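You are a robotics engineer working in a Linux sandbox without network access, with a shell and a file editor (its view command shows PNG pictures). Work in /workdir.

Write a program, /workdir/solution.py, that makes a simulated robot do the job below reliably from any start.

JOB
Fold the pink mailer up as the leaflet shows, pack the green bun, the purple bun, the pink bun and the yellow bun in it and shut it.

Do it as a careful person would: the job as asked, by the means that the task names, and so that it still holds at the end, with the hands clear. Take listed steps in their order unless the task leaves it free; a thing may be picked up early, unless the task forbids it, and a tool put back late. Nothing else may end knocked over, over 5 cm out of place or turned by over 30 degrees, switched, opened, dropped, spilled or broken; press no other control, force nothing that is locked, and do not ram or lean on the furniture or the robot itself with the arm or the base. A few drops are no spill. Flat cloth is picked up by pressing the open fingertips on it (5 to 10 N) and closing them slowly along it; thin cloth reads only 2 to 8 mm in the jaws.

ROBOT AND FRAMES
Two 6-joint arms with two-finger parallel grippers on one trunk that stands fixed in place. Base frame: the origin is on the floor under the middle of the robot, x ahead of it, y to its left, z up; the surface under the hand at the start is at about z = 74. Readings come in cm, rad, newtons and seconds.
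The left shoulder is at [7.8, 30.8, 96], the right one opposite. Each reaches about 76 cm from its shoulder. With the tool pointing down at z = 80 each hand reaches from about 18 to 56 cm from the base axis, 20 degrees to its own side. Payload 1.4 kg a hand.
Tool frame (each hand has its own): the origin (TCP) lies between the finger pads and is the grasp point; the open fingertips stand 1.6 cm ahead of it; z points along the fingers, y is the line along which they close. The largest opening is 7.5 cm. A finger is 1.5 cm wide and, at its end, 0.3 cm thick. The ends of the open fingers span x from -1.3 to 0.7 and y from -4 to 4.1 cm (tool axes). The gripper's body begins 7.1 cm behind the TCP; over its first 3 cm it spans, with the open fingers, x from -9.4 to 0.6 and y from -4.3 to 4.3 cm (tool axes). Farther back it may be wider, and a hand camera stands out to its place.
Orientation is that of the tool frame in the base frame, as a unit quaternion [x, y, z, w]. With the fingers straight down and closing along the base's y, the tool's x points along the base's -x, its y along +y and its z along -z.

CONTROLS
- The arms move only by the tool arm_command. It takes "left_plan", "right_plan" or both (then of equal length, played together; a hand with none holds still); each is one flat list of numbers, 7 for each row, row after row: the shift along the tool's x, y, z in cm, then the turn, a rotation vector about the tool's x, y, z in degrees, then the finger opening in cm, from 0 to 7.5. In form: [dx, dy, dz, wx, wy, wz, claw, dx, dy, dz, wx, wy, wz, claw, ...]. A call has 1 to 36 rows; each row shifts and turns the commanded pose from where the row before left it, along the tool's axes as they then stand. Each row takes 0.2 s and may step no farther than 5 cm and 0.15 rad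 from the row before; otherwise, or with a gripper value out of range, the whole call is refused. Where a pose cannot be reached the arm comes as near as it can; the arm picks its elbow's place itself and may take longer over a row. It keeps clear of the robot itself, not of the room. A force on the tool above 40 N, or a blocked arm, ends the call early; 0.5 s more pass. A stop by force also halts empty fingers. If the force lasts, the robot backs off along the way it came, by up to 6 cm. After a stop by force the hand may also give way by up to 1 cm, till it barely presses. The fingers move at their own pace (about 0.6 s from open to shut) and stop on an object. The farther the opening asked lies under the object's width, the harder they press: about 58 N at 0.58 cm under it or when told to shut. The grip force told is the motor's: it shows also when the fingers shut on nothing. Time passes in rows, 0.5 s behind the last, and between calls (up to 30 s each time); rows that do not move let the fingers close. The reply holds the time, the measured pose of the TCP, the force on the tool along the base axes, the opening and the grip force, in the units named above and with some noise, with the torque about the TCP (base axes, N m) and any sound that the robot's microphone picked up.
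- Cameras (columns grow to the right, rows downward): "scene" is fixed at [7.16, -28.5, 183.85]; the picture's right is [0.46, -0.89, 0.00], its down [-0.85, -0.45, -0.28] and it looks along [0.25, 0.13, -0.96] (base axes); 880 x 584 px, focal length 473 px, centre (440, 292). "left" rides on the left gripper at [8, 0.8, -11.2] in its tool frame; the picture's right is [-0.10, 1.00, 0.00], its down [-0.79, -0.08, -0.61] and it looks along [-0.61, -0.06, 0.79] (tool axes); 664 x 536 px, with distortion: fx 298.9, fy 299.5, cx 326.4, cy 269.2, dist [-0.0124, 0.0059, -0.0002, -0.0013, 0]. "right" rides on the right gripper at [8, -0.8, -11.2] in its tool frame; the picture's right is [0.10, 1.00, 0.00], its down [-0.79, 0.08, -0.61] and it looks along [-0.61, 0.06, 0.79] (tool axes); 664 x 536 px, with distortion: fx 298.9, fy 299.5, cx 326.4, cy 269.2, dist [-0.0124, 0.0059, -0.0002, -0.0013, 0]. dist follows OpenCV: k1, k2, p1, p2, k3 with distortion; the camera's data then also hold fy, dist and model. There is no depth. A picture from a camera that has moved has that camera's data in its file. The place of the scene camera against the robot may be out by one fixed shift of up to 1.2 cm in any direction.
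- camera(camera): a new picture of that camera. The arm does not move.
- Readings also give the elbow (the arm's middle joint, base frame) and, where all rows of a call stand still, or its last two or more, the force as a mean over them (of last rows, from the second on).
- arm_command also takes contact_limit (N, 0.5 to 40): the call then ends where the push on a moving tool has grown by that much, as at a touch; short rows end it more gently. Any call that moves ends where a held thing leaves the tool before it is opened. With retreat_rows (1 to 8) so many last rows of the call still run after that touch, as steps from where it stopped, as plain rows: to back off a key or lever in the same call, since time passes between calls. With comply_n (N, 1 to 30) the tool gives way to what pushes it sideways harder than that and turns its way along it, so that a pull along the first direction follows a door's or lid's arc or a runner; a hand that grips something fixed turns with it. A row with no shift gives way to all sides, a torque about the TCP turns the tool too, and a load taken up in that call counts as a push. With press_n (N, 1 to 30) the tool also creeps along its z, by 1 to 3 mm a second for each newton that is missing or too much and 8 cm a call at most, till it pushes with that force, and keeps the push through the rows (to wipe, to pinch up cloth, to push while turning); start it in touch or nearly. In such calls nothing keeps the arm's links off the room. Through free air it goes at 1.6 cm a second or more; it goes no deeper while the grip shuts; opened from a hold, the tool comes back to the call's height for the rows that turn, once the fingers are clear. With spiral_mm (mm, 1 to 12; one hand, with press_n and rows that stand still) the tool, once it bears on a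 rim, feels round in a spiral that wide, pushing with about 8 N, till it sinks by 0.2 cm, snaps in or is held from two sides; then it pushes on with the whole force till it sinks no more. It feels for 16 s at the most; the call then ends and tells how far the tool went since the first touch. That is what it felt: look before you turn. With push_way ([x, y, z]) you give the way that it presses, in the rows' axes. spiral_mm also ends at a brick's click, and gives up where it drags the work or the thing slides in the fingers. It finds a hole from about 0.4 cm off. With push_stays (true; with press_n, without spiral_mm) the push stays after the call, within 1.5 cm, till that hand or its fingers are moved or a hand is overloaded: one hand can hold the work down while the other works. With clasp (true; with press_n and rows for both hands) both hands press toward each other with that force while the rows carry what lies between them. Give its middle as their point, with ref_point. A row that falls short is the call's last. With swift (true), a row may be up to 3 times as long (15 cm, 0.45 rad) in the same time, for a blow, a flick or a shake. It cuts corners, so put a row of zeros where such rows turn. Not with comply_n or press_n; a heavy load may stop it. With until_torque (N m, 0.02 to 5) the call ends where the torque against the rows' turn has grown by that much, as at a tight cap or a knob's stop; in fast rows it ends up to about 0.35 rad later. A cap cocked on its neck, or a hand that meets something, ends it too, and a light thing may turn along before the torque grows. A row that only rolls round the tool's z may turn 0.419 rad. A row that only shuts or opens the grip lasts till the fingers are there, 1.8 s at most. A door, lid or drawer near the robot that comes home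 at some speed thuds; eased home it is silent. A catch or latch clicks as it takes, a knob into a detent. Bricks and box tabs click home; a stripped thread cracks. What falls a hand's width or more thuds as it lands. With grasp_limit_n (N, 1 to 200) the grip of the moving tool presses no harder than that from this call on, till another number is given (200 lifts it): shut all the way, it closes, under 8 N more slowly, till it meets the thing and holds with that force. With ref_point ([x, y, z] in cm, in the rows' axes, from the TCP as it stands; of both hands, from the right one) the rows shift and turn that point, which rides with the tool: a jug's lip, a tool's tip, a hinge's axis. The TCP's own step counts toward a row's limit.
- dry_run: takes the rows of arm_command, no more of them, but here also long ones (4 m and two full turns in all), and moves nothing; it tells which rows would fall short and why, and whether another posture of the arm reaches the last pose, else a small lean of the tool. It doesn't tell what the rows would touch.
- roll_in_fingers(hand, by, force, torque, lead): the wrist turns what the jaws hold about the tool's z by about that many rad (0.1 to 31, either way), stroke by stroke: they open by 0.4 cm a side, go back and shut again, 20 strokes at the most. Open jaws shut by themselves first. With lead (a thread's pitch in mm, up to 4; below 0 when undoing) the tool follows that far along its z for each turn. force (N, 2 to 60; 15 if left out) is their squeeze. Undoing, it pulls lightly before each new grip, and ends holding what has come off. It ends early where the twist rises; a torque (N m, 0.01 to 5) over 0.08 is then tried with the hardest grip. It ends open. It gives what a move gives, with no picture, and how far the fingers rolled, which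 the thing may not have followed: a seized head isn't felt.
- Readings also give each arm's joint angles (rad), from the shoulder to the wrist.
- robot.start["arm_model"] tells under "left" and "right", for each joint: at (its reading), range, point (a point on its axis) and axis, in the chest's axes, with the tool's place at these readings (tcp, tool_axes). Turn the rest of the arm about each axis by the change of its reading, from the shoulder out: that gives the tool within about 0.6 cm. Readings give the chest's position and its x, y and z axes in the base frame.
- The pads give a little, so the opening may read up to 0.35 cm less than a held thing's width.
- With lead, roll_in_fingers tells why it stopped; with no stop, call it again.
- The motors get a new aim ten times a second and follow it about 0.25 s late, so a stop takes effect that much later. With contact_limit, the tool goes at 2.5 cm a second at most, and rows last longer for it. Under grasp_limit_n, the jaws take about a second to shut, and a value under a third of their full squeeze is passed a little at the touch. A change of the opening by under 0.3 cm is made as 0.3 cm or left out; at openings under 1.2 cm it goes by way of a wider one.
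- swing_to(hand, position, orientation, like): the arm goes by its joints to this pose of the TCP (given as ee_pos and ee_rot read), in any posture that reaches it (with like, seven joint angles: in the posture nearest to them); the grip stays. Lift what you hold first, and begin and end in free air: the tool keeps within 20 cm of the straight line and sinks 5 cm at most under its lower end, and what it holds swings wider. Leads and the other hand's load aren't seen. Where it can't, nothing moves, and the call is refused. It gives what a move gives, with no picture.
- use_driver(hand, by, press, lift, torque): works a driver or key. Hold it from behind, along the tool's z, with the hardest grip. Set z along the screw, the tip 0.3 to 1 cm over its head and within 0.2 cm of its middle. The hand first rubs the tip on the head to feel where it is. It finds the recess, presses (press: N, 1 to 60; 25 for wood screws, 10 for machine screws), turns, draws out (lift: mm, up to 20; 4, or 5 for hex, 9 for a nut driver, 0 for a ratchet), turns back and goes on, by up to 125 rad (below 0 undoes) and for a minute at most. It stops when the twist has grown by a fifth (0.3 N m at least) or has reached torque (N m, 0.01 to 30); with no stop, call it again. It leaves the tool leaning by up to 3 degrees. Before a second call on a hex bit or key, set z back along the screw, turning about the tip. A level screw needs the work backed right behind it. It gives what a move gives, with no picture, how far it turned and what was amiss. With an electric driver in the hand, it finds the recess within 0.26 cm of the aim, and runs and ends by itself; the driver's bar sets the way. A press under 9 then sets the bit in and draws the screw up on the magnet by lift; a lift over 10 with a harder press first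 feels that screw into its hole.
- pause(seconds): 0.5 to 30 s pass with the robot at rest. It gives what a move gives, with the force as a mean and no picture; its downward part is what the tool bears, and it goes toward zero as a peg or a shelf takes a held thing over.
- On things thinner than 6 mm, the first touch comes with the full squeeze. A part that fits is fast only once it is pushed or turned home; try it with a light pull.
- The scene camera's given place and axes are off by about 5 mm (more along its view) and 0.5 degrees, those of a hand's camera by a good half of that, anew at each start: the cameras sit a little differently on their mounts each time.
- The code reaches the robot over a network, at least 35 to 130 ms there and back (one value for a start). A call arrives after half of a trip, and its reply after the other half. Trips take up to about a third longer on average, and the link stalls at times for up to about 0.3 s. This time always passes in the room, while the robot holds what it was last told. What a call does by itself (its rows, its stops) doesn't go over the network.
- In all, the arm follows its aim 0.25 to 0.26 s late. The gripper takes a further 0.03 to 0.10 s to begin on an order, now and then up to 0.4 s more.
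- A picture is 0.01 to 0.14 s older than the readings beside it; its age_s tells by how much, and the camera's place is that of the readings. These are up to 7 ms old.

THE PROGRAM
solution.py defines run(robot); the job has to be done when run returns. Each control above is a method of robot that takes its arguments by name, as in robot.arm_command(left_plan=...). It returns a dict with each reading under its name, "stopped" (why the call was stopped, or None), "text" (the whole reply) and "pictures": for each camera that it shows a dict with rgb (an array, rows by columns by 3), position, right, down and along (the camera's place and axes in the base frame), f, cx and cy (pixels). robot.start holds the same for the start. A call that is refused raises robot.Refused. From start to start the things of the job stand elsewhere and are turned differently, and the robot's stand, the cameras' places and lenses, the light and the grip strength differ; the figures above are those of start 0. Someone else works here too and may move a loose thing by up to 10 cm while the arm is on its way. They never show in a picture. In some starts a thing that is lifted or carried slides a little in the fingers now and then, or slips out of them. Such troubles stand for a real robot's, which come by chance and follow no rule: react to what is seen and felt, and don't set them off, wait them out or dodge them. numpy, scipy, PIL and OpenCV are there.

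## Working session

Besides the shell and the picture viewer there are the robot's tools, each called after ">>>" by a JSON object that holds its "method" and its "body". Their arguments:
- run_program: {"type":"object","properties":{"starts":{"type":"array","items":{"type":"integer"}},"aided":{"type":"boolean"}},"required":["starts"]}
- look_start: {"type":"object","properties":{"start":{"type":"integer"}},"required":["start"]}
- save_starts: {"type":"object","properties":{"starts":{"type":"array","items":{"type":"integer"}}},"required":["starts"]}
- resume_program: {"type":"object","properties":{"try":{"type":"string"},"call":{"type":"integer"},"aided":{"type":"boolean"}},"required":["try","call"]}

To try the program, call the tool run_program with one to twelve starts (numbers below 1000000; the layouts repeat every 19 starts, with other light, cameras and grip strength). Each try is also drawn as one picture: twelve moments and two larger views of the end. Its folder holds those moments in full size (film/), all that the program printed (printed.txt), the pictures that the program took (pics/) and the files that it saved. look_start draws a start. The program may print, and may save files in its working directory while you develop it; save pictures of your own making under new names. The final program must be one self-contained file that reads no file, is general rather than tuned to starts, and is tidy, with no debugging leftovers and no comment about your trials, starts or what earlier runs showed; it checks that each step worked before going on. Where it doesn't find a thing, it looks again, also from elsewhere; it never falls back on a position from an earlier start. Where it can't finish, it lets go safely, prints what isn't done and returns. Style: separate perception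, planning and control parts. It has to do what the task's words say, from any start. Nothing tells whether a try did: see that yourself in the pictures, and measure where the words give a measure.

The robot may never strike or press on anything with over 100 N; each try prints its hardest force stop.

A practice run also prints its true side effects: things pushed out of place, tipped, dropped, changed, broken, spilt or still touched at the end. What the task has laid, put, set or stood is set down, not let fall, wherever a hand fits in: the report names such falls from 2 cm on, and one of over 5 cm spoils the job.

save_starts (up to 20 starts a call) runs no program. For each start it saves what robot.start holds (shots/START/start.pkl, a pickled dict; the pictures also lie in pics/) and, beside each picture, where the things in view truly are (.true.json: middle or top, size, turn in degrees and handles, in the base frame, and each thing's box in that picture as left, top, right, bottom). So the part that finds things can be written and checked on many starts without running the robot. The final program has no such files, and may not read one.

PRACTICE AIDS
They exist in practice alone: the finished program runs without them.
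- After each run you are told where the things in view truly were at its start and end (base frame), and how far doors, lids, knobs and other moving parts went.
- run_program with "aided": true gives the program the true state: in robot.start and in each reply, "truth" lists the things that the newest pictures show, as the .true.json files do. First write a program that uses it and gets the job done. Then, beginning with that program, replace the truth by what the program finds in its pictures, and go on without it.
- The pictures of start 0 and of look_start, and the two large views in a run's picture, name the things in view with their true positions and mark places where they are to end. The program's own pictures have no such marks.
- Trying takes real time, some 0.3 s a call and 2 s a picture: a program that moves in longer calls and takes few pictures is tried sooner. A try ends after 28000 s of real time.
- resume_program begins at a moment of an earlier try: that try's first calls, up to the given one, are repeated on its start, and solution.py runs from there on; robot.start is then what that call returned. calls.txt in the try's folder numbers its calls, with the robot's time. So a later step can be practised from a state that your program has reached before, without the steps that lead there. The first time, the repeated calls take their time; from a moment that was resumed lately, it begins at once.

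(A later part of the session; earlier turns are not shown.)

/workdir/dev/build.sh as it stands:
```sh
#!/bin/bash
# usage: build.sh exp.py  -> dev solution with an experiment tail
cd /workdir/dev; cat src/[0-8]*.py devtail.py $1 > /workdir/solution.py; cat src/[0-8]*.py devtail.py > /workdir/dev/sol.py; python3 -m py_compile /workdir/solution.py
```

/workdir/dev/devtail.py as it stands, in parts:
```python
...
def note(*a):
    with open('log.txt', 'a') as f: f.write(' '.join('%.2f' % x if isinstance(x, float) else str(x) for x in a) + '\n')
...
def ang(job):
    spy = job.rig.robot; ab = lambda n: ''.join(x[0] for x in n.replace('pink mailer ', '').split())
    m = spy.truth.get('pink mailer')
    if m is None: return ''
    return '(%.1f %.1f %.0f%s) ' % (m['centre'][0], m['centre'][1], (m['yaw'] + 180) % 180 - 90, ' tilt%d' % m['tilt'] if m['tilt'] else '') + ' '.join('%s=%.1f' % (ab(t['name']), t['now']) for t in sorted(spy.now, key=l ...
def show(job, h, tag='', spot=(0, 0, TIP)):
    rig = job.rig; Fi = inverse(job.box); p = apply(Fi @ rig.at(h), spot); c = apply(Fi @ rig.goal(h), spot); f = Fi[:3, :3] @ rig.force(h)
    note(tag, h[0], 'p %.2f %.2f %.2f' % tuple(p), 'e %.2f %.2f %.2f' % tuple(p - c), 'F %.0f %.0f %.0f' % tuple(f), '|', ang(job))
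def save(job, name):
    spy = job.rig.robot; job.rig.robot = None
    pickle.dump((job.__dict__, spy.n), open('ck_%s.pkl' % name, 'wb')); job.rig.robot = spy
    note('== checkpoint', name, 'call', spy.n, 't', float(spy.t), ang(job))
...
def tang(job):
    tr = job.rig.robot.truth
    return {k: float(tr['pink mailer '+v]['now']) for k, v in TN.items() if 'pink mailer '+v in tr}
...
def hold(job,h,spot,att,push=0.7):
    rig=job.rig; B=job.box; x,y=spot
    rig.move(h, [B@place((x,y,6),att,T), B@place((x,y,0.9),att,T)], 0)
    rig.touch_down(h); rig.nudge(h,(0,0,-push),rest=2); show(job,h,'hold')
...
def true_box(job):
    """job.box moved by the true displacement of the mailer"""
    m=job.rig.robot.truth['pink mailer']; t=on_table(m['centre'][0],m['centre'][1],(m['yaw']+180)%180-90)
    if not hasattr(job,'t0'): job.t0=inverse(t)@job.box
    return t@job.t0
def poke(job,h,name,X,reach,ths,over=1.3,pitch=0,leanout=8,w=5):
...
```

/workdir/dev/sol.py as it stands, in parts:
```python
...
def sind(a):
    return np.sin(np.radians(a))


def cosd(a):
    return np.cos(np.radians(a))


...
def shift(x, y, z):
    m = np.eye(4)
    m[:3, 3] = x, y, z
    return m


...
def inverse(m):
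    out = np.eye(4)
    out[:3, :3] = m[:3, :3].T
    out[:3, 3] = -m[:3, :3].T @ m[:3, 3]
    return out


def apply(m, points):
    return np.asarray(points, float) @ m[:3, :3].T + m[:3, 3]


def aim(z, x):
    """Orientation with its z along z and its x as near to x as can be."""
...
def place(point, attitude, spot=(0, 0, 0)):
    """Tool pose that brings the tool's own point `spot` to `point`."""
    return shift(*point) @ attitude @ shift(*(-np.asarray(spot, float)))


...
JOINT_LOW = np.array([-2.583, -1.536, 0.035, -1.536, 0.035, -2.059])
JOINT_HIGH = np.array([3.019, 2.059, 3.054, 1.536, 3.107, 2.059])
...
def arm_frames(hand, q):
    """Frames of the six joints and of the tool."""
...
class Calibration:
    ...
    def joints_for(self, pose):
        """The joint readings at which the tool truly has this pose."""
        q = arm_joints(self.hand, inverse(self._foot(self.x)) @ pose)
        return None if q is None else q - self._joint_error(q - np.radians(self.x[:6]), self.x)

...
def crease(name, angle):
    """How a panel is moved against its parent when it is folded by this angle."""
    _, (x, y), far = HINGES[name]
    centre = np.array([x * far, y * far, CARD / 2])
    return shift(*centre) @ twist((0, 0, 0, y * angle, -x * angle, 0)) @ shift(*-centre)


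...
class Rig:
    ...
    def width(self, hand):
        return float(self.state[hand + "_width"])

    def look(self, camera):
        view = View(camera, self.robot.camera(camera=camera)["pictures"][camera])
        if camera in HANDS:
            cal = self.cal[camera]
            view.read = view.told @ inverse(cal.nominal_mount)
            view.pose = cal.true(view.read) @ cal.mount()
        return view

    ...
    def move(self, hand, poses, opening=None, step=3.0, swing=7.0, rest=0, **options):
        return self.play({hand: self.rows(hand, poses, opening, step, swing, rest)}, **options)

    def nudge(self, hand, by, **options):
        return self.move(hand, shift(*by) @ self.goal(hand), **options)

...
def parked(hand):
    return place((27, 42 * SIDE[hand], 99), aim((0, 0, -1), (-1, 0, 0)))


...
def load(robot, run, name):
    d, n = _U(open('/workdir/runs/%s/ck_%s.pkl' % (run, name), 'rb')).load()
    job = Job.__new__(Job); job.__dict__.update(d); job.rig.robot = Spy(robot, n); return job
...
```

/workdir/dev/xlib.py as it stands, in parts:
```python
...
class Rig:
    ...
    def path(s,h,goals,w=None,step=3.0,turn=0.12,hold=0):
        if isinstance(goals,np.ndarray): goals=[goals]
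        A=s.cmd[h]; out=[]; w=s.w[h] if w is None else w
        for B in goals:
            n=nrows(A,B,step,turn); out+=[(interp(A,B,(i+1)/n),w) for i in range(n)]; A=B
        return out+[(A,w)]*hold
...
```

View /workdir/pics/m.png

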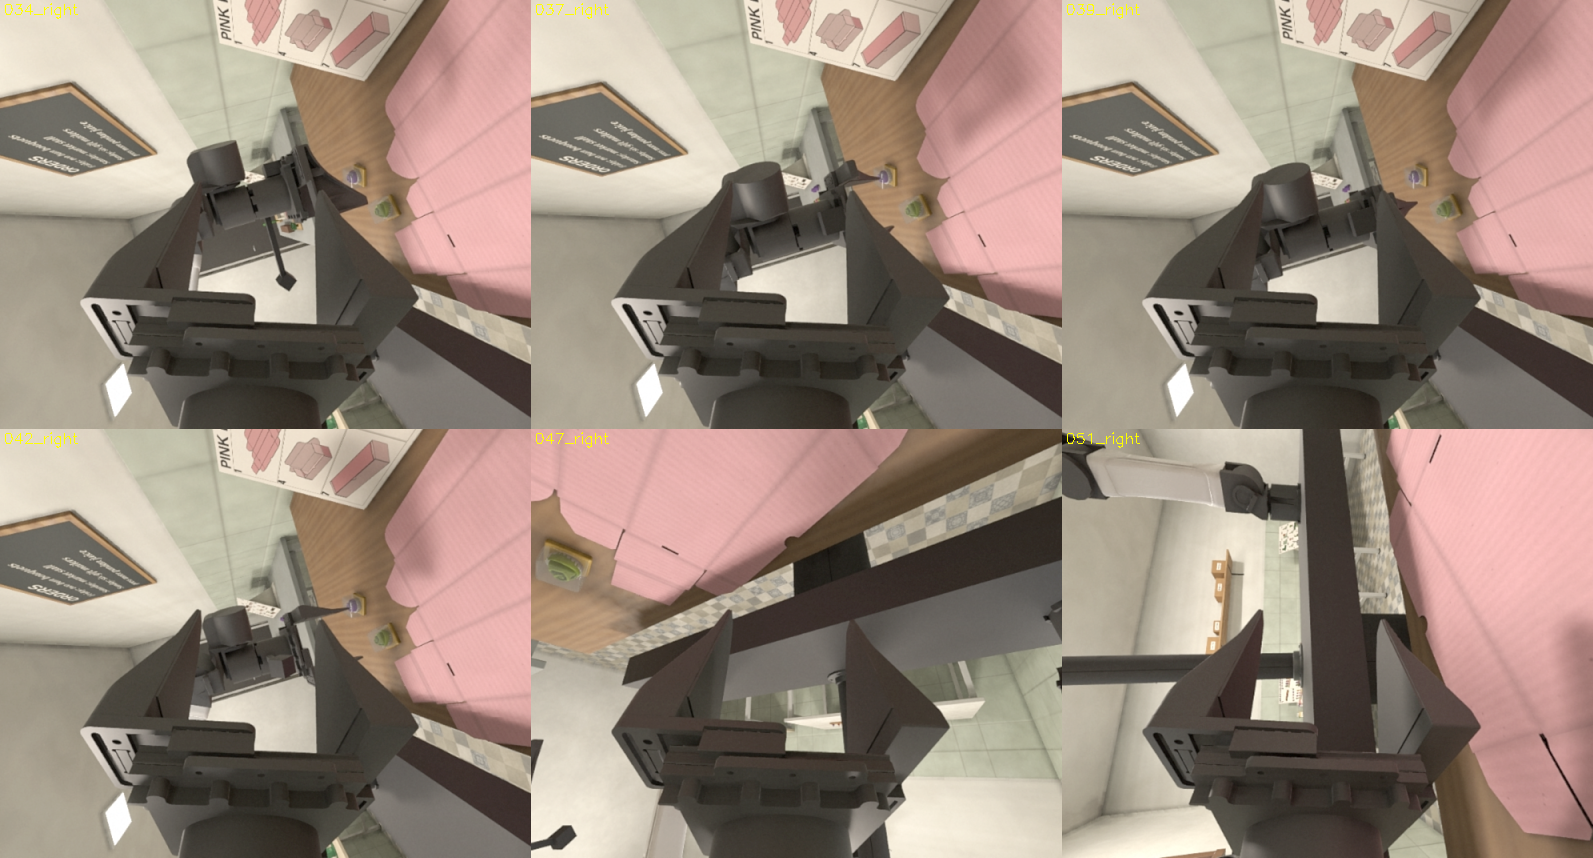

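```bash
cd /workdir; cat dev/src/30_vision.py dev/src/40_control.py dev/src/60_job.py dev/devtail.py dev/e8.py
```

```text
# ======================================================================== perception

class View:
    """A picture with its lens, its pose and its colours as log ratios, which shade leaves alone."""

    def __init__(self, name, picture):
        self.name = name
        self.rgb = np.asarray(picture["rgb"])[..., :3]
        self.size = self.rgb.shape[:2]
        self.f = float(picture["f"])
        self.lens = np.array([[self.f, 0, picture["cx"]], [0, picture.get("fy", self.f), picture["cy"]], [0, 0, 1.0]])
        self.dist = np.array(picture.get("dist", np.zeros(5)), float)
        u, _, v = np.linalg.svd(np.stack([picture["right"], picture["down"], picture["along"]], 1))
        self.told = shift(*picture["position"])
        self.told[:3, :3] = u @ v
        self.pose = self.told
        logs = np.log(cv2.GaussianBlur(self.rgb.astype(np.float32), (0, 0), 0.8) + 6)
        self.red, self.blue, self.light = logs[..., 0] - logs[..., 1], logs[..., 2] - logs[..., 1], logs.mean(2)

    def rays(self, pixels):
        flat = cv2.undistortPoints(np.asarray(pixels, float).reshape(-1, 1, 2), self.lens, self.dist)[:, 0]
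        return np.c_[flat, np.ones(len(flat))]

    def project(self, points, pose=None):
        """Pixels and depths of points given in the base frame."""
        local = apply(inverse(self.pose if pose is None else pose), points)
        depth = np.maximum(local[..., 2], 1e-3)
        x, y = np.clip(local[..., 0] / depth, -3, 3), np.clip(local[..., 1] / depth, -3, 3)
        k1, k2, p1, p2, k3 = self.dist
        r2 = x * x + y * y
        gain = 1 + r2 * (k1 + r2 * (k2 + r2 * k3))
        x, y = x * gain + 2 * p1 * x * y + p2 * (r2 + 2 * x * x), y * gain + p1 * (r2 + 2 * y * y) + 2 * p2 * x * y
        return np.stack([self.lens[0, 0] * x + self.lens[0, 2], self.lens[1, 1] * y + self.lens[1, 2]], -1), local[..., 2]

    def holds(self, pixels, border=4):
        return ((pixels > border) & (pixels < np.array(self.size[::-1]) - 1 - border)).all(-1)

    def card_colour(self):
        """The card's colour in this picture, or None if there is next to none of it."""
        pink = (self.red > 0.16) & (self.red < 0.6) & (self.blue > -0.19) & (self.light > np.log(70))
        if pink.sum() < 1500:
            return None
        return [float(np.median(layer[pink])) for layer in (self.red, self.blue, self.light)]

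    def card_mask(self):
        colour = self.card_colour()
        if colour is None:
            return np.zeros(self.size, np.uint8)
        mask = (np.hypot(self.red - colour[0], self.blue - colour[1]) < 0.14) & (self.light > colour[2] - 0.75)
        return cv2.morphologyEx(mask.astype(np.uint8), cv2.MORPH_OPEN, np.ones((3, 3)))


def sample(layer, pixels):
    return map_coordinates(layer, [pixels[..., 1], pixels[..., 0]], order=1, mode="nearest")


def meet_level(camera, rays, height):
    """Where rays of a camera meet a level plane, and their depths."""
    way = rays @ camera[:3, :3].T
    depth = (height - camera[2, 3]) / np.minimum(way[:, 2], -0.05)
    return camera[:3, 3] + way * depth[:, None], depth


def card_border(view):
    """Points on the border of the card's pink face, but for where the grey hand hides it."""
    colour, mask = view.card_colour(), view.card_mask()
    _, labels, stats, _ = cv2.connectedComponentsWithStats(mask)
    mask = np.isin(labels, 1 + np.flatnonzero(stats[1:, cv2.CC_STAT_AREA] > 1000)).astype(np.uint8)
    rims = [c[:, 0] for c in cv2.findContours(mask, cv2.RETR_LIST, cv2.CHAIN_APPROX_NONE)[0] if len(c) > 12]
    if not rims:
        return np.zeros((0, 2))
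    points = np.vstack(rims).astype(float)
    points = points[view.holds(points)]
    down, across = np.gradient(cv2.GaussianBlur(mask.astype(np.float32), (0, 0), 1.5))
    outward = -np.c_[sample(across, points), sample(down, points)]
    outward /= np.linalg.norm(outward, axis=1)[:, None] + 1e-9
    steps = np.arange(-3, 3.01, 0.25)
    bright = cv2.GaussianBlur(view.rgb[..., 0].astype(np.float32) + view.rgb[..., 2], (0, 0), 0.7)
    profile = sample(bright, points[:, None] + steps[:, None] * outward[:, None])
    fall = np.maximum(profile[:, :-2] - profile[:, 2:], 0) ** 3 + 1e-6
    points = points + outward * ((fall * steps[1:-1]).sum(1) / fall.sum(1))[:, None]
    beyond = points + 5 * outward
    grey = (sample(view.red, beyond) < colour[0] - 0.15) & (sample(view.light, beyond) < colour[2] - 0.45)
    return points[~grey & (profile[:, 2] > 1.15 * profile[:, -3])]


def search_blank(views):
    """Rough place of the flat blank from one or more pictures, and the share of it that is seen."""
    cell = 0.5
    xs, ys = np.arange(-15, 100, cell), np.arange(-85, 85, cell)
    ground = np.stack(np.meshgrid(xs, ys, [TABLE + CARD], indexing="ij"), -1)[:, :, 0]
    votes = np.zeros(ground.shape[:2], np.float32)
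    for view in views:
        colour = view.card_colour()
        if colour is not None:
            wood = (view.blue < colour[1] - 0.2) & (view.red > 0.08)
            pixels, depth = view.project(ground)
            votes += sample(view.card_mask().astype(np.float32) - wood, pixels) * (view.holds(pixels) & (depth > 1))
    reach = np.arange(-32, 32.01, cell)
    patch = np.stack(np.meshgrid(reach, reach, [0], indexing="ij"), -1)[:, :, 0]
    best = (0.0, None)
    for yaw in range(-90, 91, 2):
        distance = BLANK.distance(apply(turn("z", -yaw), patch))
        stencil = ((distance < 0) * 1.0 - ((distance > 0) & (distance < 3))).astype(np.float32)
        score = cv2.matchTemplate(np.clip(votes, -1, 1), stencil, cv2.TM_CCORR) / np.abs(stencil).sum()
        i, j = np.unravel_index(score.argmax(), score.shape)
        if score[i, j] > best[0]:
            best = (float(score[i, j]), on_table(xs[i] + 32, ys[j] + 32, yaw))
    return best[1], best[0]


def fit_camera_to_blank(view, blank, rough):
    """The camera pose that puts the card's border on the flat blank's outline.

    Returns the pose, its covariance and the share of the border that fits.
    """
    border = card_border(view)
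    if len(border) < 150:
        return view.pose, None, 0.0
    rays = view.rays(border[::max(1, len(border) // 700)])
    first = inverse(blank) @ view.pose

    def miss(camera):
        points, depth = meet_level(camera, rays, CARD)
        return BLANK.distance(points) * view.f / depth

    def refine(camera):
        x = np.zeros(6)
        for scale, stiffness in ((8, 4), (3, 1.5), (1.2, 0.3), (0.6, 0.1)):
            fit = least_squares(lambda y: np.r_[miss(camera @ twist(y)), y * stiffness], x, loss="cauchy",
                                f_scale=scale, ftol=1e-4, max_nfev=25)
            x = fit.x
        camera = camera @ twist(x)
        return float(np.mean(np.abs(miss(camera)) < 1.0)), camera, fit.jac

    guesses = [first]
    if rough:
        steps = np.arange(-8, 8.1, 2)
        tried = [first @ twist((0, 0, 0, a, b, c)) for a in steps for b in steps for c in steps[1:-1:2]]
        tried.sort(key=lambda camera: np.minimum(np.abs(miss(camera)), 12).mean())
        guesses += tried[:4]
    share, camera, slope = max((refine(g) for g in guesses), key=lambda found: found[0])
    return blank @ camera, 4.0 * np.linalg.inv(slope.T @ slope + 1e-6 * np.eye(6)), share


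FINGERTIPS = np.array([(0.66, -3.86, TIP), (0.66, 3.86, TIP)])


def find_fingertips(views, mount):
    """Image-plane places of the ends of both open fingers, seen against the card or the table."""
    coloured = np.max([cv2.GaussianBlur(v.rgb[..., 0].astype(np.float32), (0, 0), 0.6) / np.exp(v.card_colour()[2])
                       for v in views], axis=0)
    found = []
    for u, v in np.round(views[0].project(FINGERTIPS, mount)[0]).astype(int):
        patch = cv2.resize(coloured[v - 25:v + 30, u - 30:u + 30], None, fx=4, fy=4, interpolation=cv2.INTER_LINEAR)
        dark = patch < np.percentile(patch, 3) + 0.5 * (np.percentile(patch, 60) - np.percentile(patch, 3))
        _, labels, stats, _ = cv2.connectedComponentsWithStats(dark.astype(np.uint8))
        rows, columns = np.nonzero(labels == 1 + stats[1:, cv2.CC_STAT_AREA].argmax())
        if rows.min() < 8 or rows.max() < patch.shape[0] - 2:
            return None
        end = rows < rows.min() + 12
        found.append((u - 30 + (columns[end].mean() - 1.5) / 4, v - 25 + (rows.min() - 2) / 4))
    return views[0].rays(found)[:, :2]


# ======================================================================== control

class Rig:
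    """Both arms, driven by true poses in the base frame."""
    ROWS_PER_CALL = 36

    def __init__(self, robot):
        self.robot = robot
        self.state = robot.start
        self.aim = {h: self.read(h) for h in HANDS}
        self.opening = {h: float(min(7.5, self.state[h + "_width"])) for h in HANDS}
        self.cal = {}
        for h in HANDS:
            self.cal[h] = Calibration(h, inverse(self.read(h)) @ View(h, robot.start["pictures"][h]).told)

    def read(self, hand):
        pose = shift(*self.state[hand + "_ee_pos"])
        pose[:3, :3] = Rotation.from_quat(self.state[hand + "_ee_rot"]).as_matrix()
        return pose

    def at(self, hand):
        """Where the tool truly is."""
        return self.cal[hand].true(self.read(hand))

    def goal(self, hand):
        """Where the tool is told to be."""
        return self.cal[hand].true(self.aim[hand])

    def force(self, hand):
        return np.array(self.state.get(hand + "_mean force", self.state[hand + "_ft_force"]), float)

    def width(self, hand):
        return float(self.state[hand + "_width"])

    def look(self, camera):
        view = View(camera, self.robot.camera(camera=camera)["pictures"][camera])
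        if camera in HANDS:
            cal = self.cal[camera]
            view.read = view.told @ inverse(cal.nominal_mount)
            view.pose = cal.true(view.read) @ cal.mount()
        return view

    def rows(self, hand, poses, opening=None, step=3.0, swing=7.0, rest=0, begin=None):
        """Rows (pose, opening) through the given poses, at most `step` cm and `swing` degrees each."""
        opening = self.opening[hand] if opening is None else opening
        last, rows = self.goal(hand) if begin is None else begin, []
        for pose in [poses] if isinstance(poses, np.ndarray) else poses:
            change = untwist(inverse(last) @ pose)
            count = max(1, int(np.ceil(max(np.linalg.norm(change[:3]) / step, np.linalg.norm(change[3:]) / swing) - 0.01)))
            rows += [(blend(last, pose, (i + 1) / count), opening) for i in range(count)]
            last = pose
        return rows + [(last, opening)] * rest

    def play(self, plans, **options):
        """Play rows for one or both hands. Returns why the arms were stopped, or None."""
        count = max(len(rows) for rows in plans.values())
        for first in range(0, count, self.ROWS_PER_CALL):
            call, aims = {}, {}
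            for hand, rows in plans.items():
                flat, last = [], self.aim[hand]
                for i in range(first, min(count, first + self.ROWS_PER_CALL)):
                    pose, self.opening[hand] = rows[min(i, len(rows) - 1)]
                    target = self.cal[hand].read_for(pose)
                    flat += [round(float(x), 4) for x in (*untwist(inverse(last) @ target), self.opening[hand])]
                    last = target
                call[hand + "_plan"], aims[hand] = flat, last
            self.state = self.robot.arm_command(**call, **options)
            self.aim.update(aims)
            for hand in HANDS:
                if self.state["stopped"] or hand + " hand out of reach" in self.state["text"]:
                    self.aim[hand] = self.read(hand)
            if self.state["stopped"]:
                return self.state["stopped"]
        return None

    def move(self, hand, poses, opening=None, step=3.0, swing=7.0, rest=0, **options):
        return self.play({hand: self.rows(hand, poses, opening, step, swing, rest)}, **options)

    def nudge(self, hand, by, **options):
        return self.move(hand, shift(*by) @ self.goal(hand), **options)

    def touch_down(self, hand, force=3.5, travel=2.5):
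        """Creep down till the hand bears on something. Returns whether it does."""
        for _ in range(int(travel / 0.25)):
            self.nudge(hand, (0, 0, -0.25), rest=2)
            if self.force(hand)[2] > force:
                return True
        return False


# ======================================================================== the job

def parked(hand):
    return place((27, 42 * SIDE[hand], 99), aim((0, 0, -1), (-1, 0, 0)))


class Job:
    def __init__(self, robot):
        self.rig = Rig(robot)
        self.box = None
        self.scene_pose = None

    def find_blank(self):
        rig = self.rig
        rig.play({h: rig.rows(h, parked(h), 7.5, step=4) for h in HANDS})
        scene = rig.look("scene")
        self.box, _ = search_blank([scene])
        if self.box is None:
            raise Unfinished("the mailer was not found")

    def calibrate(self):
        """Look at the flat blank from several postures to learn each arm's errors."""
        rig = self.rig
        y = float(np.clip(self.box[1, 3], -14, 14))
        x = float(np.clip(self.box[0, 3], 30, 38))
        postures = [((2, 16, 22), (0.1, -0.1), 10), ((2, 16, 10), (0.0, -0.1), 90), ((-2, 12, 8), (0.1, -0.7), 85),
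                    ((9, 14, 9), (0.5, -0.4), 30), ((3, 24, 8), (-0.2, 0.1), 0), ((3, 14, 9), (-0.1, -0.5), 0),
                    ((8, 18, 12), (0.2, 0.0), 50)]
        seen = {h: [] for h in HANDS}
        for (dx, dy, dz), (lean_x, lean_y), roll in postures:
            plans = {}
            for h in HANDS:
                s = SIDE[h]
                attitude = aim((lean_x, s * lean_y, -1), (-cosd(roll), s * sind(roll), 0))
                plans[h] = rig.rows(h, place((x + dx, y + s * dy, TABLE + dz), attitude), step=4, swing=8)
            rig.play(plans)
            for h in HANDS:
                view = rig.look(h)
                camera, covariance, share = fit_camera_to_blank(view, self.box, len(rig.cal[h].views) < 3)
                note("cal", h, share, untwist(inverse(view.pose) @ camera))  # DEV
                if share > 0.55:
                    rig.cal[h].add(view.read, camera, covariance)
                    seen[h].append(view)
        for h in HANDS:
            cal = rig.cal[h]
            if len(seen[h]) < 4:
                raise Unfinished("the %s camera did not make out the flat mailer" % h)
            tips = find_fingertips(seen[h], cal.mount())
            note("mount", cal.x[12:18], "tips", tips.ravel().round(4).tolist(), "off px", (views_px(seen[h][0], cal, tips)))  # DEV
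            if tips is not None:
                cal.fingertips = (FINGERTIPS, tips)
                cal.solve()
            note("x", cal.x)  # DEV


# ---------------------------------------------------------------- development aids
import pickle, os, time, json
np.set_printoptions(precision=2, suppress=True, linewidth=220)
def note(*a):
    with open('log.txt', 'a') as f: f.write(' '.join('%.2f' % x if isinstance(x, float) else str(x) for x in a) + '\n')
def views_px(v, cal, tips):
    l = apply(inverse(cal.mount()), FINGERTIPS); return ((tips - l[:, :2] / l[:, 2:]) * v.f).ravel()
class Spy:
    def __init__(s, robot, n=0):
        s.r = robot; s.n = n; s.start = robot.start; s.Refused = robot.Refused; s.truth = {}; s.now = []; s.t = 0; s.see(robot.start)
    def see(s, r):
        if r.get('truth'):
            s.now = r['truth']
            for t in r['truth']: s.truth[t['name']] = t
        s.t = r.get('t', s.t)
    def __getattr__(s, k):
        f = getattr(s.r, k)
        def call(**kw):
            r = f(**kw); s.n += 1; s.see(r)
            if k not in ('camera', 'dry_run'):
                extra = [l[:170] for l in r['text'].split('\n') if not l.startswith(('t:', 'left_', 'right_', 'chest', 'left joints allow', 'right joints allow', 'stops so far'))]
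                if extra: note('  !! call', s.n, extra)
            return r
        return call
def ang(job):
    spy = job.rig.robot; ab = lambda n: ''.join(x[0] for x in n.replace('pink mailer ', '').split())
    m = spy.truth.get('pink mailer')
    if m is None: return ''
    return '(%.1f %.1f %.0f%s) ' % (m['centre'][0], m['centre'][1], (m['yaw'] + 180) % 180 - 90, ' tilt%d' % m['tilt'] if m['tilt'] else '') + ' '.join('%s=%.1f' % (ab(t['name']), t['now']) for t in sorted(spy.now, key=lambda t: t['name']) if abs(t.get('now', 0)) > 0.7)
def show(job, h, tag='', spot=(0, 0, TIP)):
    rig = job.rig; Fi = inverse(job.box); p = apply(Fi @ rig.at(h), spot); c = apply(Fi @ rig.goal(h), spot); f = Fi[:3, :3] @ rig.force(h)
    note(tag, h[0], 'p %.2f %.2f %.2f' % tuple(p), 'e %.2f %.2f %.2f' % tuple(p - c), 'F %.0f %.0f %.0f' % tuple(f), '|', ang(job))
def save(job, name):
    spy = job.rig.robot; job.rig.robot = None
    pickle.dump((job.__dict__, spy.n), open('ck_%s.pkl' % name, 'wb')); job.rig.robot = spy
    note('== checkpoint', name, 'call', spy.n, 't', float(spy.t), ang(job))
class _U(pickle.Unpickler):
    def find_class(s, m, n): return globals()[n] if n in globals() and not m.startswith(('numpy', 'scipy', 'builtins')) else super().find_class(m, n)
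def load(robot, run, name):
    d, n = _U(open('/workdir/runs/%s/ck_%s.pkl' % (run, name), 'rb')).load()
    job = Job.__new__(Job); job.__dict__.update(d); job.rig.robot = Spy(robot, n); return job
TN = {'front': 'front wall', 'back': 'back wall', 'lid': 'lid', 'tuck': 'tuck flap'}
for _s in HANDS: TN.update({_s+' front ear': _s+' front ear', _s+' back ear': _s+' back ear', _s+' wing': _s+' lid wing', _s+' outer': _s+' outer wall', _s+' top': _s+' wall top', _s+' inner': _s+' inner wall'})
def tang(job):
    tr = job.rig.robot.truth
    return {k: float(tr['pink mailer '+v]['now']) for k, v in TN.items() if 'pink mailer '+v in tr}
def lean(d, e, x):
    return aim(np.array([d[0]*cosd(e), d[1]*cosd(e), -sind(e)]), x)
T=(0,0,TIP)
def qok(job,h,pose):
    q=job.rig.cal[h].joints_for(pose)
    return q is not None and bool(((q>JOINT_LOW)&(q<JOINT_HIGH)).all())
def hold(job,h,spot,att,push=0.7):
    rig=job.rig; B=job.box; x,y=spot
    rig.move(h, [B@place((x,y,6),att,T), B@place((x,y,0.9),att,T)], 0)
    rig.touch_down(h); rig.nudge(h,(0,0,-push),rest=2); show(job,h,'hold')
def lever(job,h,hinge,out,x,reach,squeeze,press,ths,a=1.0,w0=7.5):
    """hinge: point (X,Y) on the crease; out: unit dir to the free edge; reach: crease-edge"""
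    rig=job.rig; B=job.box
    out=np.array([out[0],out[1],0.]); ax=np.cross(out,(0,0,1)); H=np.array([hinge[0],hinge[1],0.3])
    base=aim((0,0,-1),x); sy=-np.sign(base[:3,1]@out)
    inner=lambda w:(0,sy*(w/2+0.27),TIP); outer=lambda w:(0,-sy*(w/2+0.17),TIP)
    tilt=lambda d: twist((0,0,0,*(ax*d)))
    att=tilt(-2.2)@base; w=w0
    I=H+out*(reach+0.45-w-0.44)
    rig.move(h,[B@place(I+(0,0,6),att,inner(w)),B@place(I+(0,0,0.5),att,inner(w))],w)
    rig.touch_down(h)
    def rep(tag):
        ww=rig.width(h); show(job,h,tag+' w %.2f g %.0f in %s'%(ww,rig.state[h+'_grasp_force'],apply(inverse(B)@rig.at(h),inner(ww))),outer(ww))
    rep('touch'); rig.look(h)
    rig.nudge(h,(0,0,-0.3),rest=1)
    rig.move(h,rig.goal(h),reach-1.2,rest=5,grasp_limit_n=7); rep('close')
    Ip=apply(inverse(B)@rig.at(h),inner(rig.width(h))); a=(H-Ip)@out; Ic=H-out*a; Ic[2]=0.25-press
    for i,th in enumerate(ths):
        E=np.array([a+reach*cosd(th),reach*sind(th)]); ww=np.linalg.norm(E)-0.44; phi=np.degrees(np.arctan2(E[1],E[0]))
        p=B@place(Ic,tilt(phi)@att,inner(ww))
        rig.move(h,p,reach-1.2-0.3*(i%2),rest=1,swing=3,grasp_limit_n=squeeze(th)); rep('th %d ok %d'%(th,qok(job,h,p)))
    rig.look(h)
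    rig.nudge(h,(0,0,press-0.1),opening=reach-1.2); rig.move(h,rig.goal(h),7.5,rest=3)
    rig.nudge(h,(0,0,6),rest=2); rep('away')
def true_box(job):
    """job.box moved by the true displacement of the mailer"""
    m=job.rig.robot.truth['pink mailer']; t=on_table(m['centre'][0],m['centre'][1],(m['yaw']+180)%180-90)
    if not hasattr(job,'t0'): job.t0=inverse(t)@job.box
    return t@job.t0
def poke(job,h,name,X,reach,ths,over=1.3,pitch=0,leanout=8,w=5):
    rig=job.rig; B=job.box; s=HINGES[name][1][1]; far=HINGES[name][2]
    sp=(0.7 if pitch else 0,s*(w/2+0.17),TIP); att=turn('x',-s*leanout)@turn('y',-pitch)@aim((0,0,-1),(-1,0,0))
    Y=s*(far+reach+0.8)
    rig.move(h,[B@place((X,Y,6),att,sp),B@place((X,Y,0.5),att,sp)],w)
    rig.look(h); rig.touch_down(h); show(job,h,'table',sp)
    z0=apply(inverse(B)@rig.at(h),sp)[2]
    rig.move(h,B@place((X,s*(far+reach-over),z0-0.12),att,sp),rest=1,step=0.6); show(job,h,'press',sp)
    for th in ths:
        rig.move(h,B@place((X,s*(far+reach*cosd(th)-over),z0+reach*sind(th)),att,sp),rest=1,step=0.6); show(job,h,'th %d'%th,sp)
    rig.nudge(h,B[:3,:3]@(0,s*(over+2.5),0.5),rest=1); show(job,h,'off',sp)
import sys, types
_m = types.ModuleType('solmod'); sys.modules['solmod'] = _m
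for _k, _v in list(globals().items()):
    if isinstance(_v, type) and _v.__module__ == __name__: _v.__module__ = 'solmod'; setattr(_m, _k, _v)
def margin(job,h,p):
    q=job.rig.cal[h].joints_for(p)
    return -99 if q is None else np.degrees(np.minimum(q-JOINT_LOW,JOINT_HIGH-q).min())
def cam_at(job,h,eye,target):
    c=[place(eye,aim(np.subtract(target,eye),(0.01,0.02,1))@turn('z',r))@inverse(job.rig.cal[h].mount()) for r in range(0,360,15)]
    p=max(c,key=lambda p:min(25,margin(job,h,p))+0.3*p[2,3]); note('margin',margin(job,h,p)); return p
def jmove(job,h,p,w=None):
    rig=job.rig; cal=rig.cal[h]; q0=arm_joints(h,rig.aim[h]); q1=cal.joints_for(p)
    rig.move(h,[cal.true(arm_frames(h,q0+(q1-q0)*s)[-1]) for s in np.linspace(0,1,12)[1:]],w,rest=1)
def run(robot):
    job = load(robot, '012_start13', 'cal'); rig = job.rig; out=[]
    rig.move('right',parked('right'))
    for roll,w in ((0,7.5),(90,7.5),(90,0),(-90,7.5)):
        jmove(job,'left',place((38,14,90),aim((0,0,-1),(-cosd(roll),sind(roll),0))),w)
        if not out: jmove(job,'right',cam_at(job,'right',(40,-22,106),(40,14,103)))
        v=rig.look('right'); out.append((v.rgb,v.pose,v.lens,v.dist,rig.at('left'),arm_joints('left',rig.at('left')),w))
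    jmove(job,'left',parked('left'))
    for eye,t in (((40,-12,100),(10,5,84)),((42,-10,88),(12,0,84))):
        jmove(job,'right',cam_at(job,'right',eye,t))
        v=rig.look('right'); out.append((v.rgb,v.pose,v.lens,v.dist,rig.at('left'),arm_joints('left',rig.at('left')),w))
    pickle.dump(out,open('photos.pkl','wb'))
```

View /workdir/pics/leaflet.png

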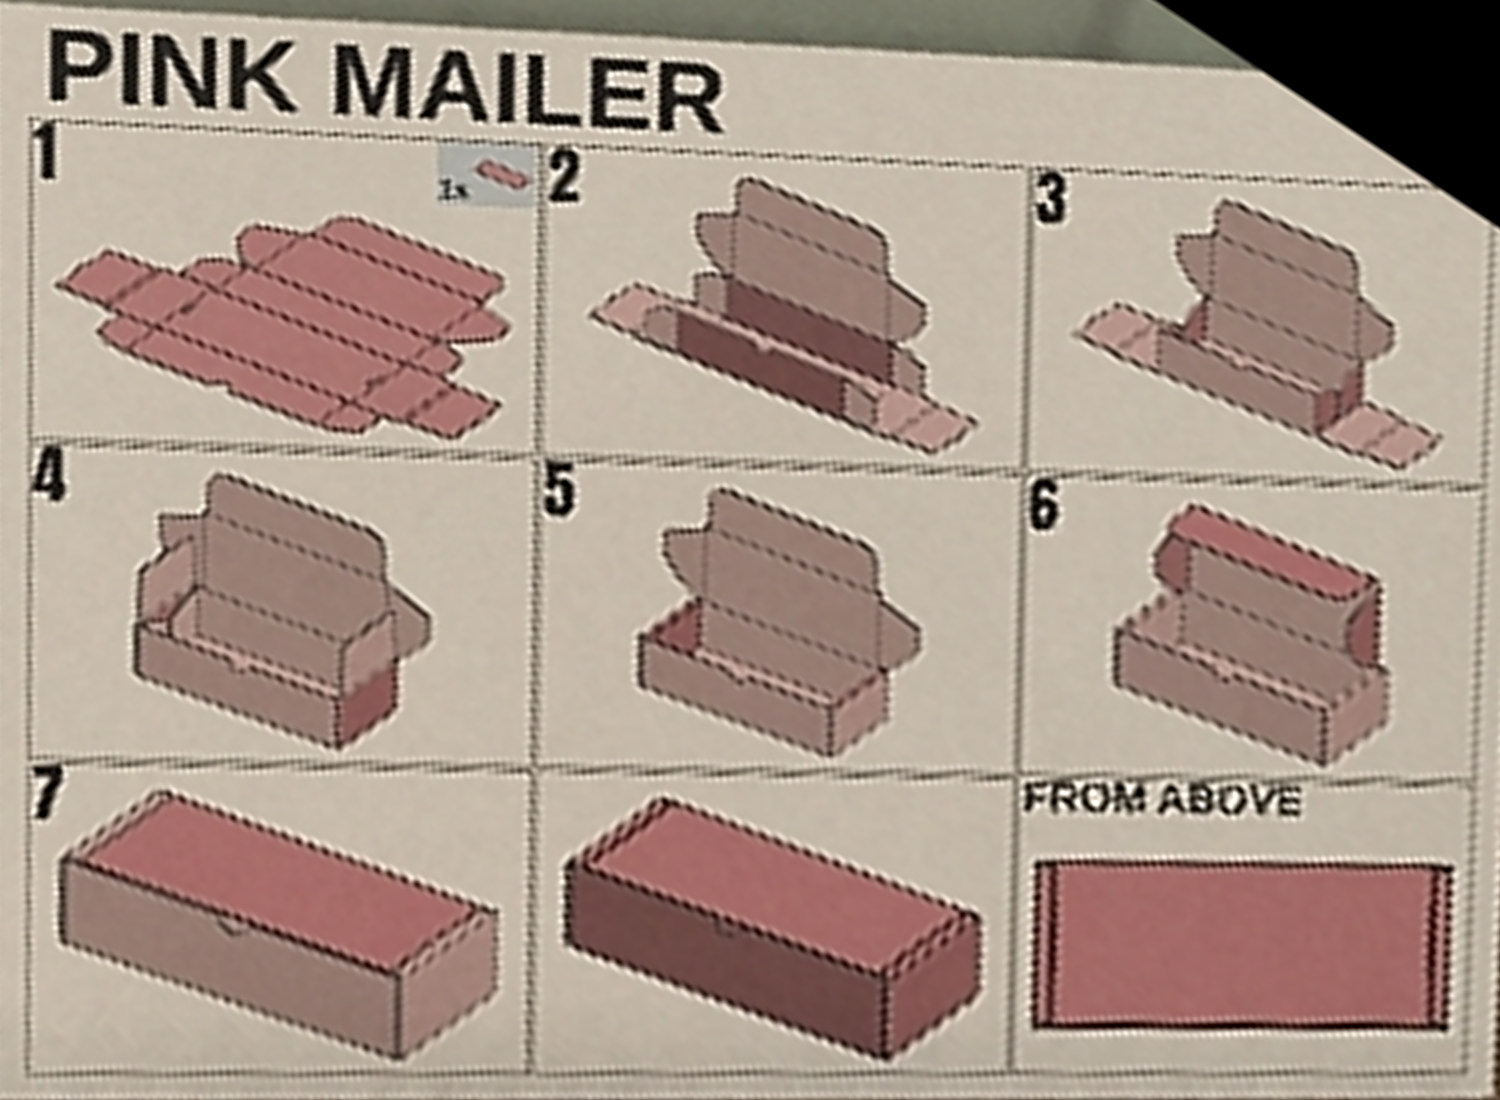

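View /workdir/start0/pics/000_scene.png

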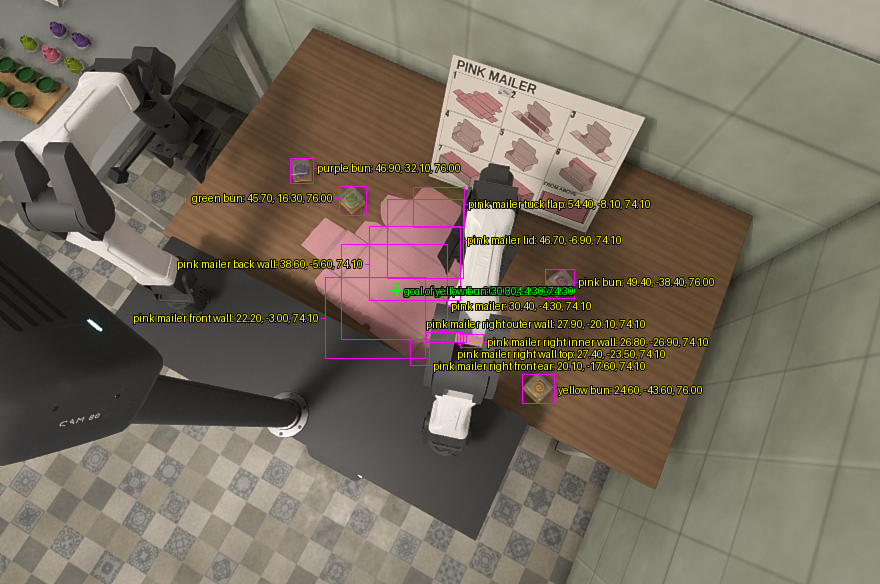

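```bash
cd /workdir; cat dev/e7.py; echo ------; cat dev/e6.py; echo -----; cat dev/e4.py | head -60; ls runs
```

```text
def run(robot):
    job = load(robot, '012_start13', 'cal'); rig = job.rig; B=job.box; h='right'; rig.look(h); true_box(job)
    rig.move(h,parked(h))
    hold(job,'left',(17,5),aim((0,0,-1),(0,1,0)),0.8)
    X=17.3; name='right wing'
    poke(job,h,name,X,5.4,(5,10,20,30,40,50,55))
    B=job.box=true_box(job); th0=tang(job)[name]; psi=25
    def G(th,r=3.6,back=0): return B@crease(name,th)@place((X,-11.7-r,0.15),aim((sind(psi),cosd(psi),0),(-1,0,0)))@shift(0,0,-back)
    tg=th0+25
    rig.nudge(h,(0,0,4))
    rig.move(h,[G(tg,back=6),G(tg)],6,step=2); rig.look(h); show(job,h,'in')
    rig.move(h,G(tg,3.9),0,rest=5,grasp_limit_n=200); show(job,h,'grip %.2f'%rig.width(h))
    for th,wait in ((70,0),(90,0),(90,20),(110,0),(125,0)):
        if not qok(job,h,G(th+8)): note('limit',th); break
        rig.move(h,[G(t,3.8) for t in np.linspace(tg,th,8)],0,rest=1); show(job,h,'th %d'%(th))
        if wait: rig.robot.pause(seconds=wait); show(job,h,' held')
        tg=th-30
        rig.move(h,[G(t,3.8) for t in np.linspace(th,tg,4)],0); rig.move(h,G(tg,3.8),5,rest=3); show(job,h,' open')
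        rig.robot.pause(seconds=5); note(ang(job))
        rig.move(h,G(tg,3.8),0,rest=3)
    rig.move(h,G(tg),5,rest=3); rig.move(h,G(tg,back=8)); rig.robot.pause(seconds=30); note(ang(job)); rig.look('scene')
    save(job,'b')
------
def run(robot):
    job = load(robot, '018_start10', 'a'); rig = job.rig; job.box=B=shift(0.5,-0.2,0)@job.box
    hold(job,'right',(3.5,-1),turn('x',25)@aim((0,0,-1),(0,-1,0)),1.1)
    h='left'; att=turn('x',-25)@turn('y',-30)@aim((0,0,-1),(0,1,0)); Y=10.5
    def P(th,r=5.0): return B@place((-5.15-r*cosd(th)-0.5*sind(th),Y,0.15+r*sind(th)-0.5*cosd(th)),att,T)
    rig.move(h,[B@place((-13,Y,6),att,T),B@place((-13,Y,0.9),att,T)],0); rig.look(h); show(job,h,'pre')
    last=12
    rig.move(h,P(12),step=1); show(job,h,'in')
    for th in (45,60,90,90,110,110,130,150):
        wait= th==last
        rig.move(h,[P(t) for t in np.arange(max(12,min(last,th)-50),th+0.1,5)]+[P(th)],rest=1); show(job,h,'push %d'%th)
        if wait: rig.robot.pause(seconds=20); show(job,h,' held')
        rig.move(h,[P(t) for t in np.arange(th,max(12,th-50)-0.1,-5)],rest=1); show(job,h,'  back')
        last=th
    rig.robot.pause(seconds=30); note(ang(job)); rig.look('scene')
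-----
def hold(job,h,spot,att,push=0.7):
    rig=job.rig; B=job.box; x,y=spot
    rig.move(h, [B@place((x,y,6),att,T), B@place((x,y,0.9),att,T)], 0)
    rig.touch_down(h); rig.nudge(h,(0,0,-push),rest=2); show(job,h,'hold')
def run(robot):
    job = load(robot, '012_start10', 'cal'); rig = job.rig; B = job.box
    hold(job,'left',(-2.5,7),aim((0.15,-0.15,-1),(0,1,0)))
    h='right'; w=5; sp=(0.7,-w/2,TIP); att=turn('x',10)@turn('y',-25)@aim((0,0,-1),(-1,0,0))
    X=22.6
    note('ok',qok(job,h,B@place((X,-12,0),att,sp)), att[:3,2])
    rig.move(h,[B@place((X,-12.3,6),att,sp),B@place((X,-12.3,0.6),att,sp)],w)
    rig.look(h); rig.touch_down(h); show(job,h,'table',sp)
    z0=apply(inverse(B)@rig.at(h),sp)[2]
    rig.move(h,B@place((X,-12.3,z0+0.02),att,sp),rest=1); show(job,h,'level',sp)
    g=place((X,-11.25+1.0,z0+0.02),att,sp)
    rig.move(h,B@g,rest=1,step=0.6); show(job,h,'press',sp)
    for th in (2,5,10,15,20,30,40,50):
        pt=apply(crease('back',th)@g,sp); a=turn('y',-max(0,th-25))@att
        p=B@place(pt,a,sp)
        rig.move(h,p,rest=1,step=1); show(job,h,'th %d ok %d'%(th,qok(job,h,p)),sp)
        if th in (30,50): rig.look(h)
    rig.move(h,B@shift(0,-2,0)@inverse(B)@p,rest=2); rig.look('scene'); show(job,h,'away',sp)
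    rig.robot.pause(seconds=10); note(ang(job)); rig.robot.pause(seconds=30); note(ang(job))
    save(job,'a')
002_start0
003_start14
004_start13
005_start13
006_start13
007_start13
008_start10
009_start10
010_start13
011_start10
011_start13
012_start10
012_start13
013_start10
014_start10
015_start10
016_start10
017_start10
018_start10
019_start10
020_start10
021_start10
022_start10
023_start13
024_start13
```

```bash
cd /workdir; cat > /tmp/ph.py <<'E'
import sys,pickle; sys.path.insert(0,'dev')
from sol import *
P=pickle.load(open('runs/024_start13/photos.pkl','rb'))
ims=[]
for i in (0,1,3):
    rgb,pose,K,dist,tool,q,w=P[i]
    im=cv2.resize((np.clip(rgb/255.,0,1)**0.55*255).astype(np.uint8)[150:390,200:490,::-1].copy(),None,fx=3,fy=3,interpolation=cv2.INTER_CUBIC)
    def pr(p):
        l=apply(inverse(pose),p); uv=cv2.projectPoints(l.reshape(-1,1,3),np.zeros(3),np.zeros(3),K,dist)[0][:,0]; return ((uv-(200,150)+0.5)*3).astype(int)
    F=arm_frames('left',q)
    ax=0 if i==0 else 1
    for z in range(0,-26,-5):
        for a in range(-15,11,5):
            p=np.array([-4.4*(ax==1),0,z],float); p[ax]=a
            u=pr(apply(tool,[p]))[0]; cv2.circle(im,tuple(u),2,(0,255,255),-1); cv2.putText(im,'%d,%d'%(a,z),tuple(u),0,0.35,(0,255,255))
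    for f in F[2:6]: cv2.circle(im,tuple(pr([f[:3,3]])[0]),5,(0,0,255),-1)
    ims.append(im)
cv2.imwrite('pics/m.png',np.hstack(ims[:2]))
E
python3 /tmp/ph.py
```

```text
(no output)
```

View /workdir/pics/m.png

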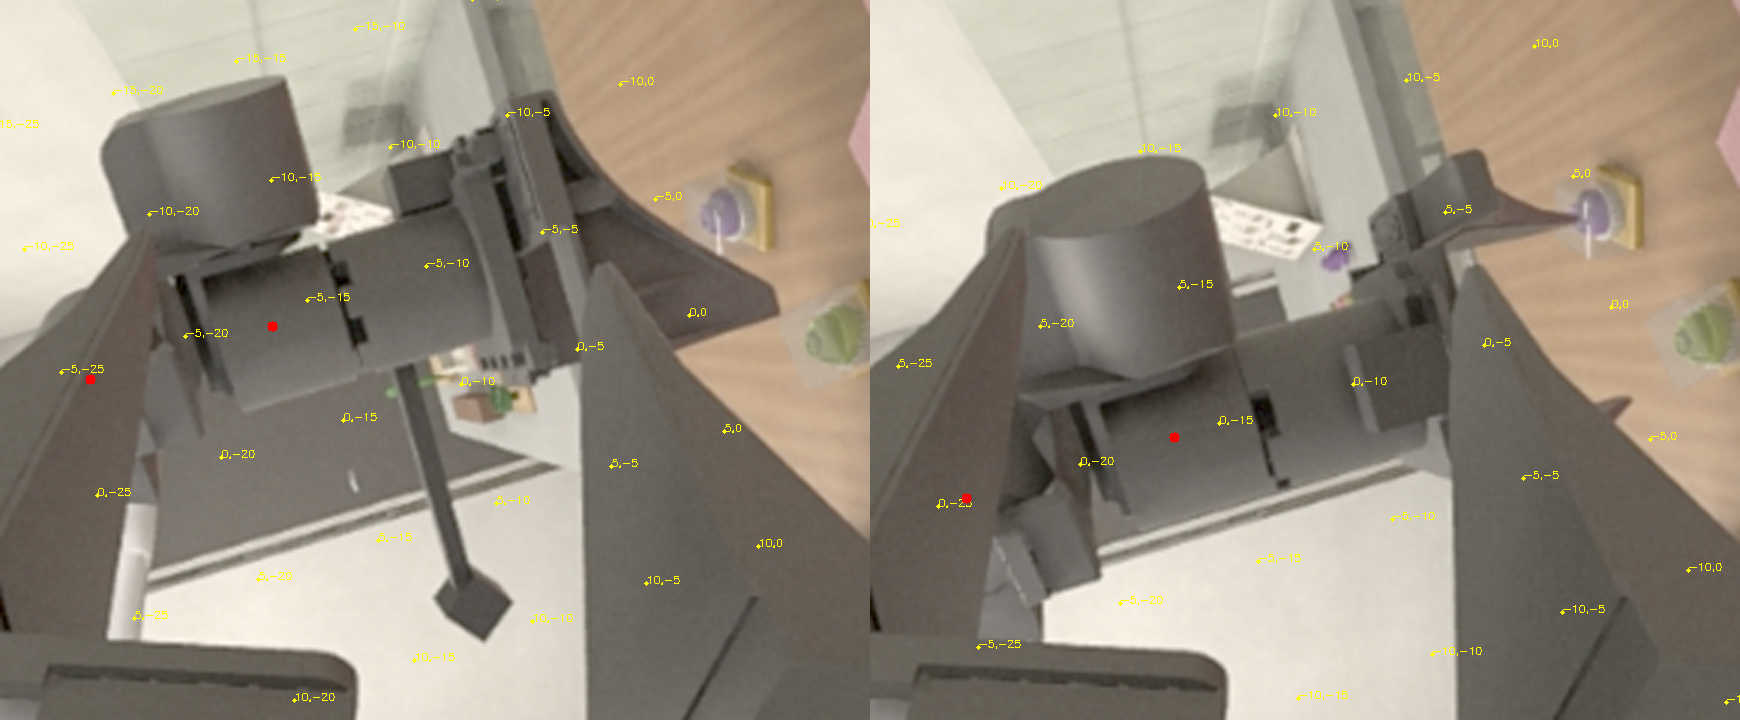

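```bash
cd /workdir; cat >> dev/devtail.py <<'E'
def margin(job,h,p):
    q=job.rig.cal[h].joints_for(p)
    return -99 if q is None else np.degrees(np.minimum(q-JOINT_LOW,JOINT_HIGH-q).min())
E
cat > dev/e9.py <<'E'
def run(robot):
    job = load(robot, '012_start13', 'cal'); rig = job.rig; B=job.box; h='left'; s=1; rig.look(h); true_box(job)
    rig.move(h,parked(h))
    X=7.9; name='left back ear'
    hold(job,'right',(X,-8),aim((0,0,-1),(-1,0,0)),0.7)
    poke(job,h,name,X,4.75,(5,10,20,30,40,50,55),over=1.1)
    B=job.box=true_box(job); th0=tang(job)[name]; psi=0
    def G(th,r=3.2,back=0): return B@crease(name,th)@place((X,s*(12.5+r),0.15),aim((sind(psi),-s*cosd(psi),0),(-1,0,0)))@shift(0,0,-back)
    tg=th0+30
    rig.nudge(h,(0,0,4))
    rig.move(h,[G(tg,back=6),G(tg)],6,step=2); rig.look(h); show(job,h,'in')
    rig.move(h,G(tg),0,rest=5,grasp_limit_n=200); show(job,h,'grip %.2f'%rig.width(h))
    rig.nudge('right',(0,0,8)); rig.move('right',parked('right'))
    save(job,'g')
    for th,wait in ((70,0),(90,0),(90,20),(110,0),(125,0),(140,0)):
        if margin(job,h,G(th))<5: note('limit',th); break
        rig.move(h,[shift(0,0,-0.15)@G(t) for t in np.linspace(tg,th,8)],0,rest=1); show(job,h,'th %d'%(th))
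        if wait: rig.robot.pause(seconds=wait); show(job,h,' held')
        tg=th-30
        rig.move(h,[G(t) for t in np.linspace(th,tg,4)],0); rig.move(h,G(tg),5,rest=3); show(job,h,' open')
        rig.robot.pause(seconds=10); note(ang(job))
        rig.move(h,G(tg),0,rest=3)
    rig.move(h,G(tg),5,rest=3); rig.move(h,G(tg,back=8)); rig.robot.pause(seconds=30); note(ang(job)); rig.look('scene')
    save(job,'b')
E
dev/build.sh e9.py
```

```text
(no output)
```

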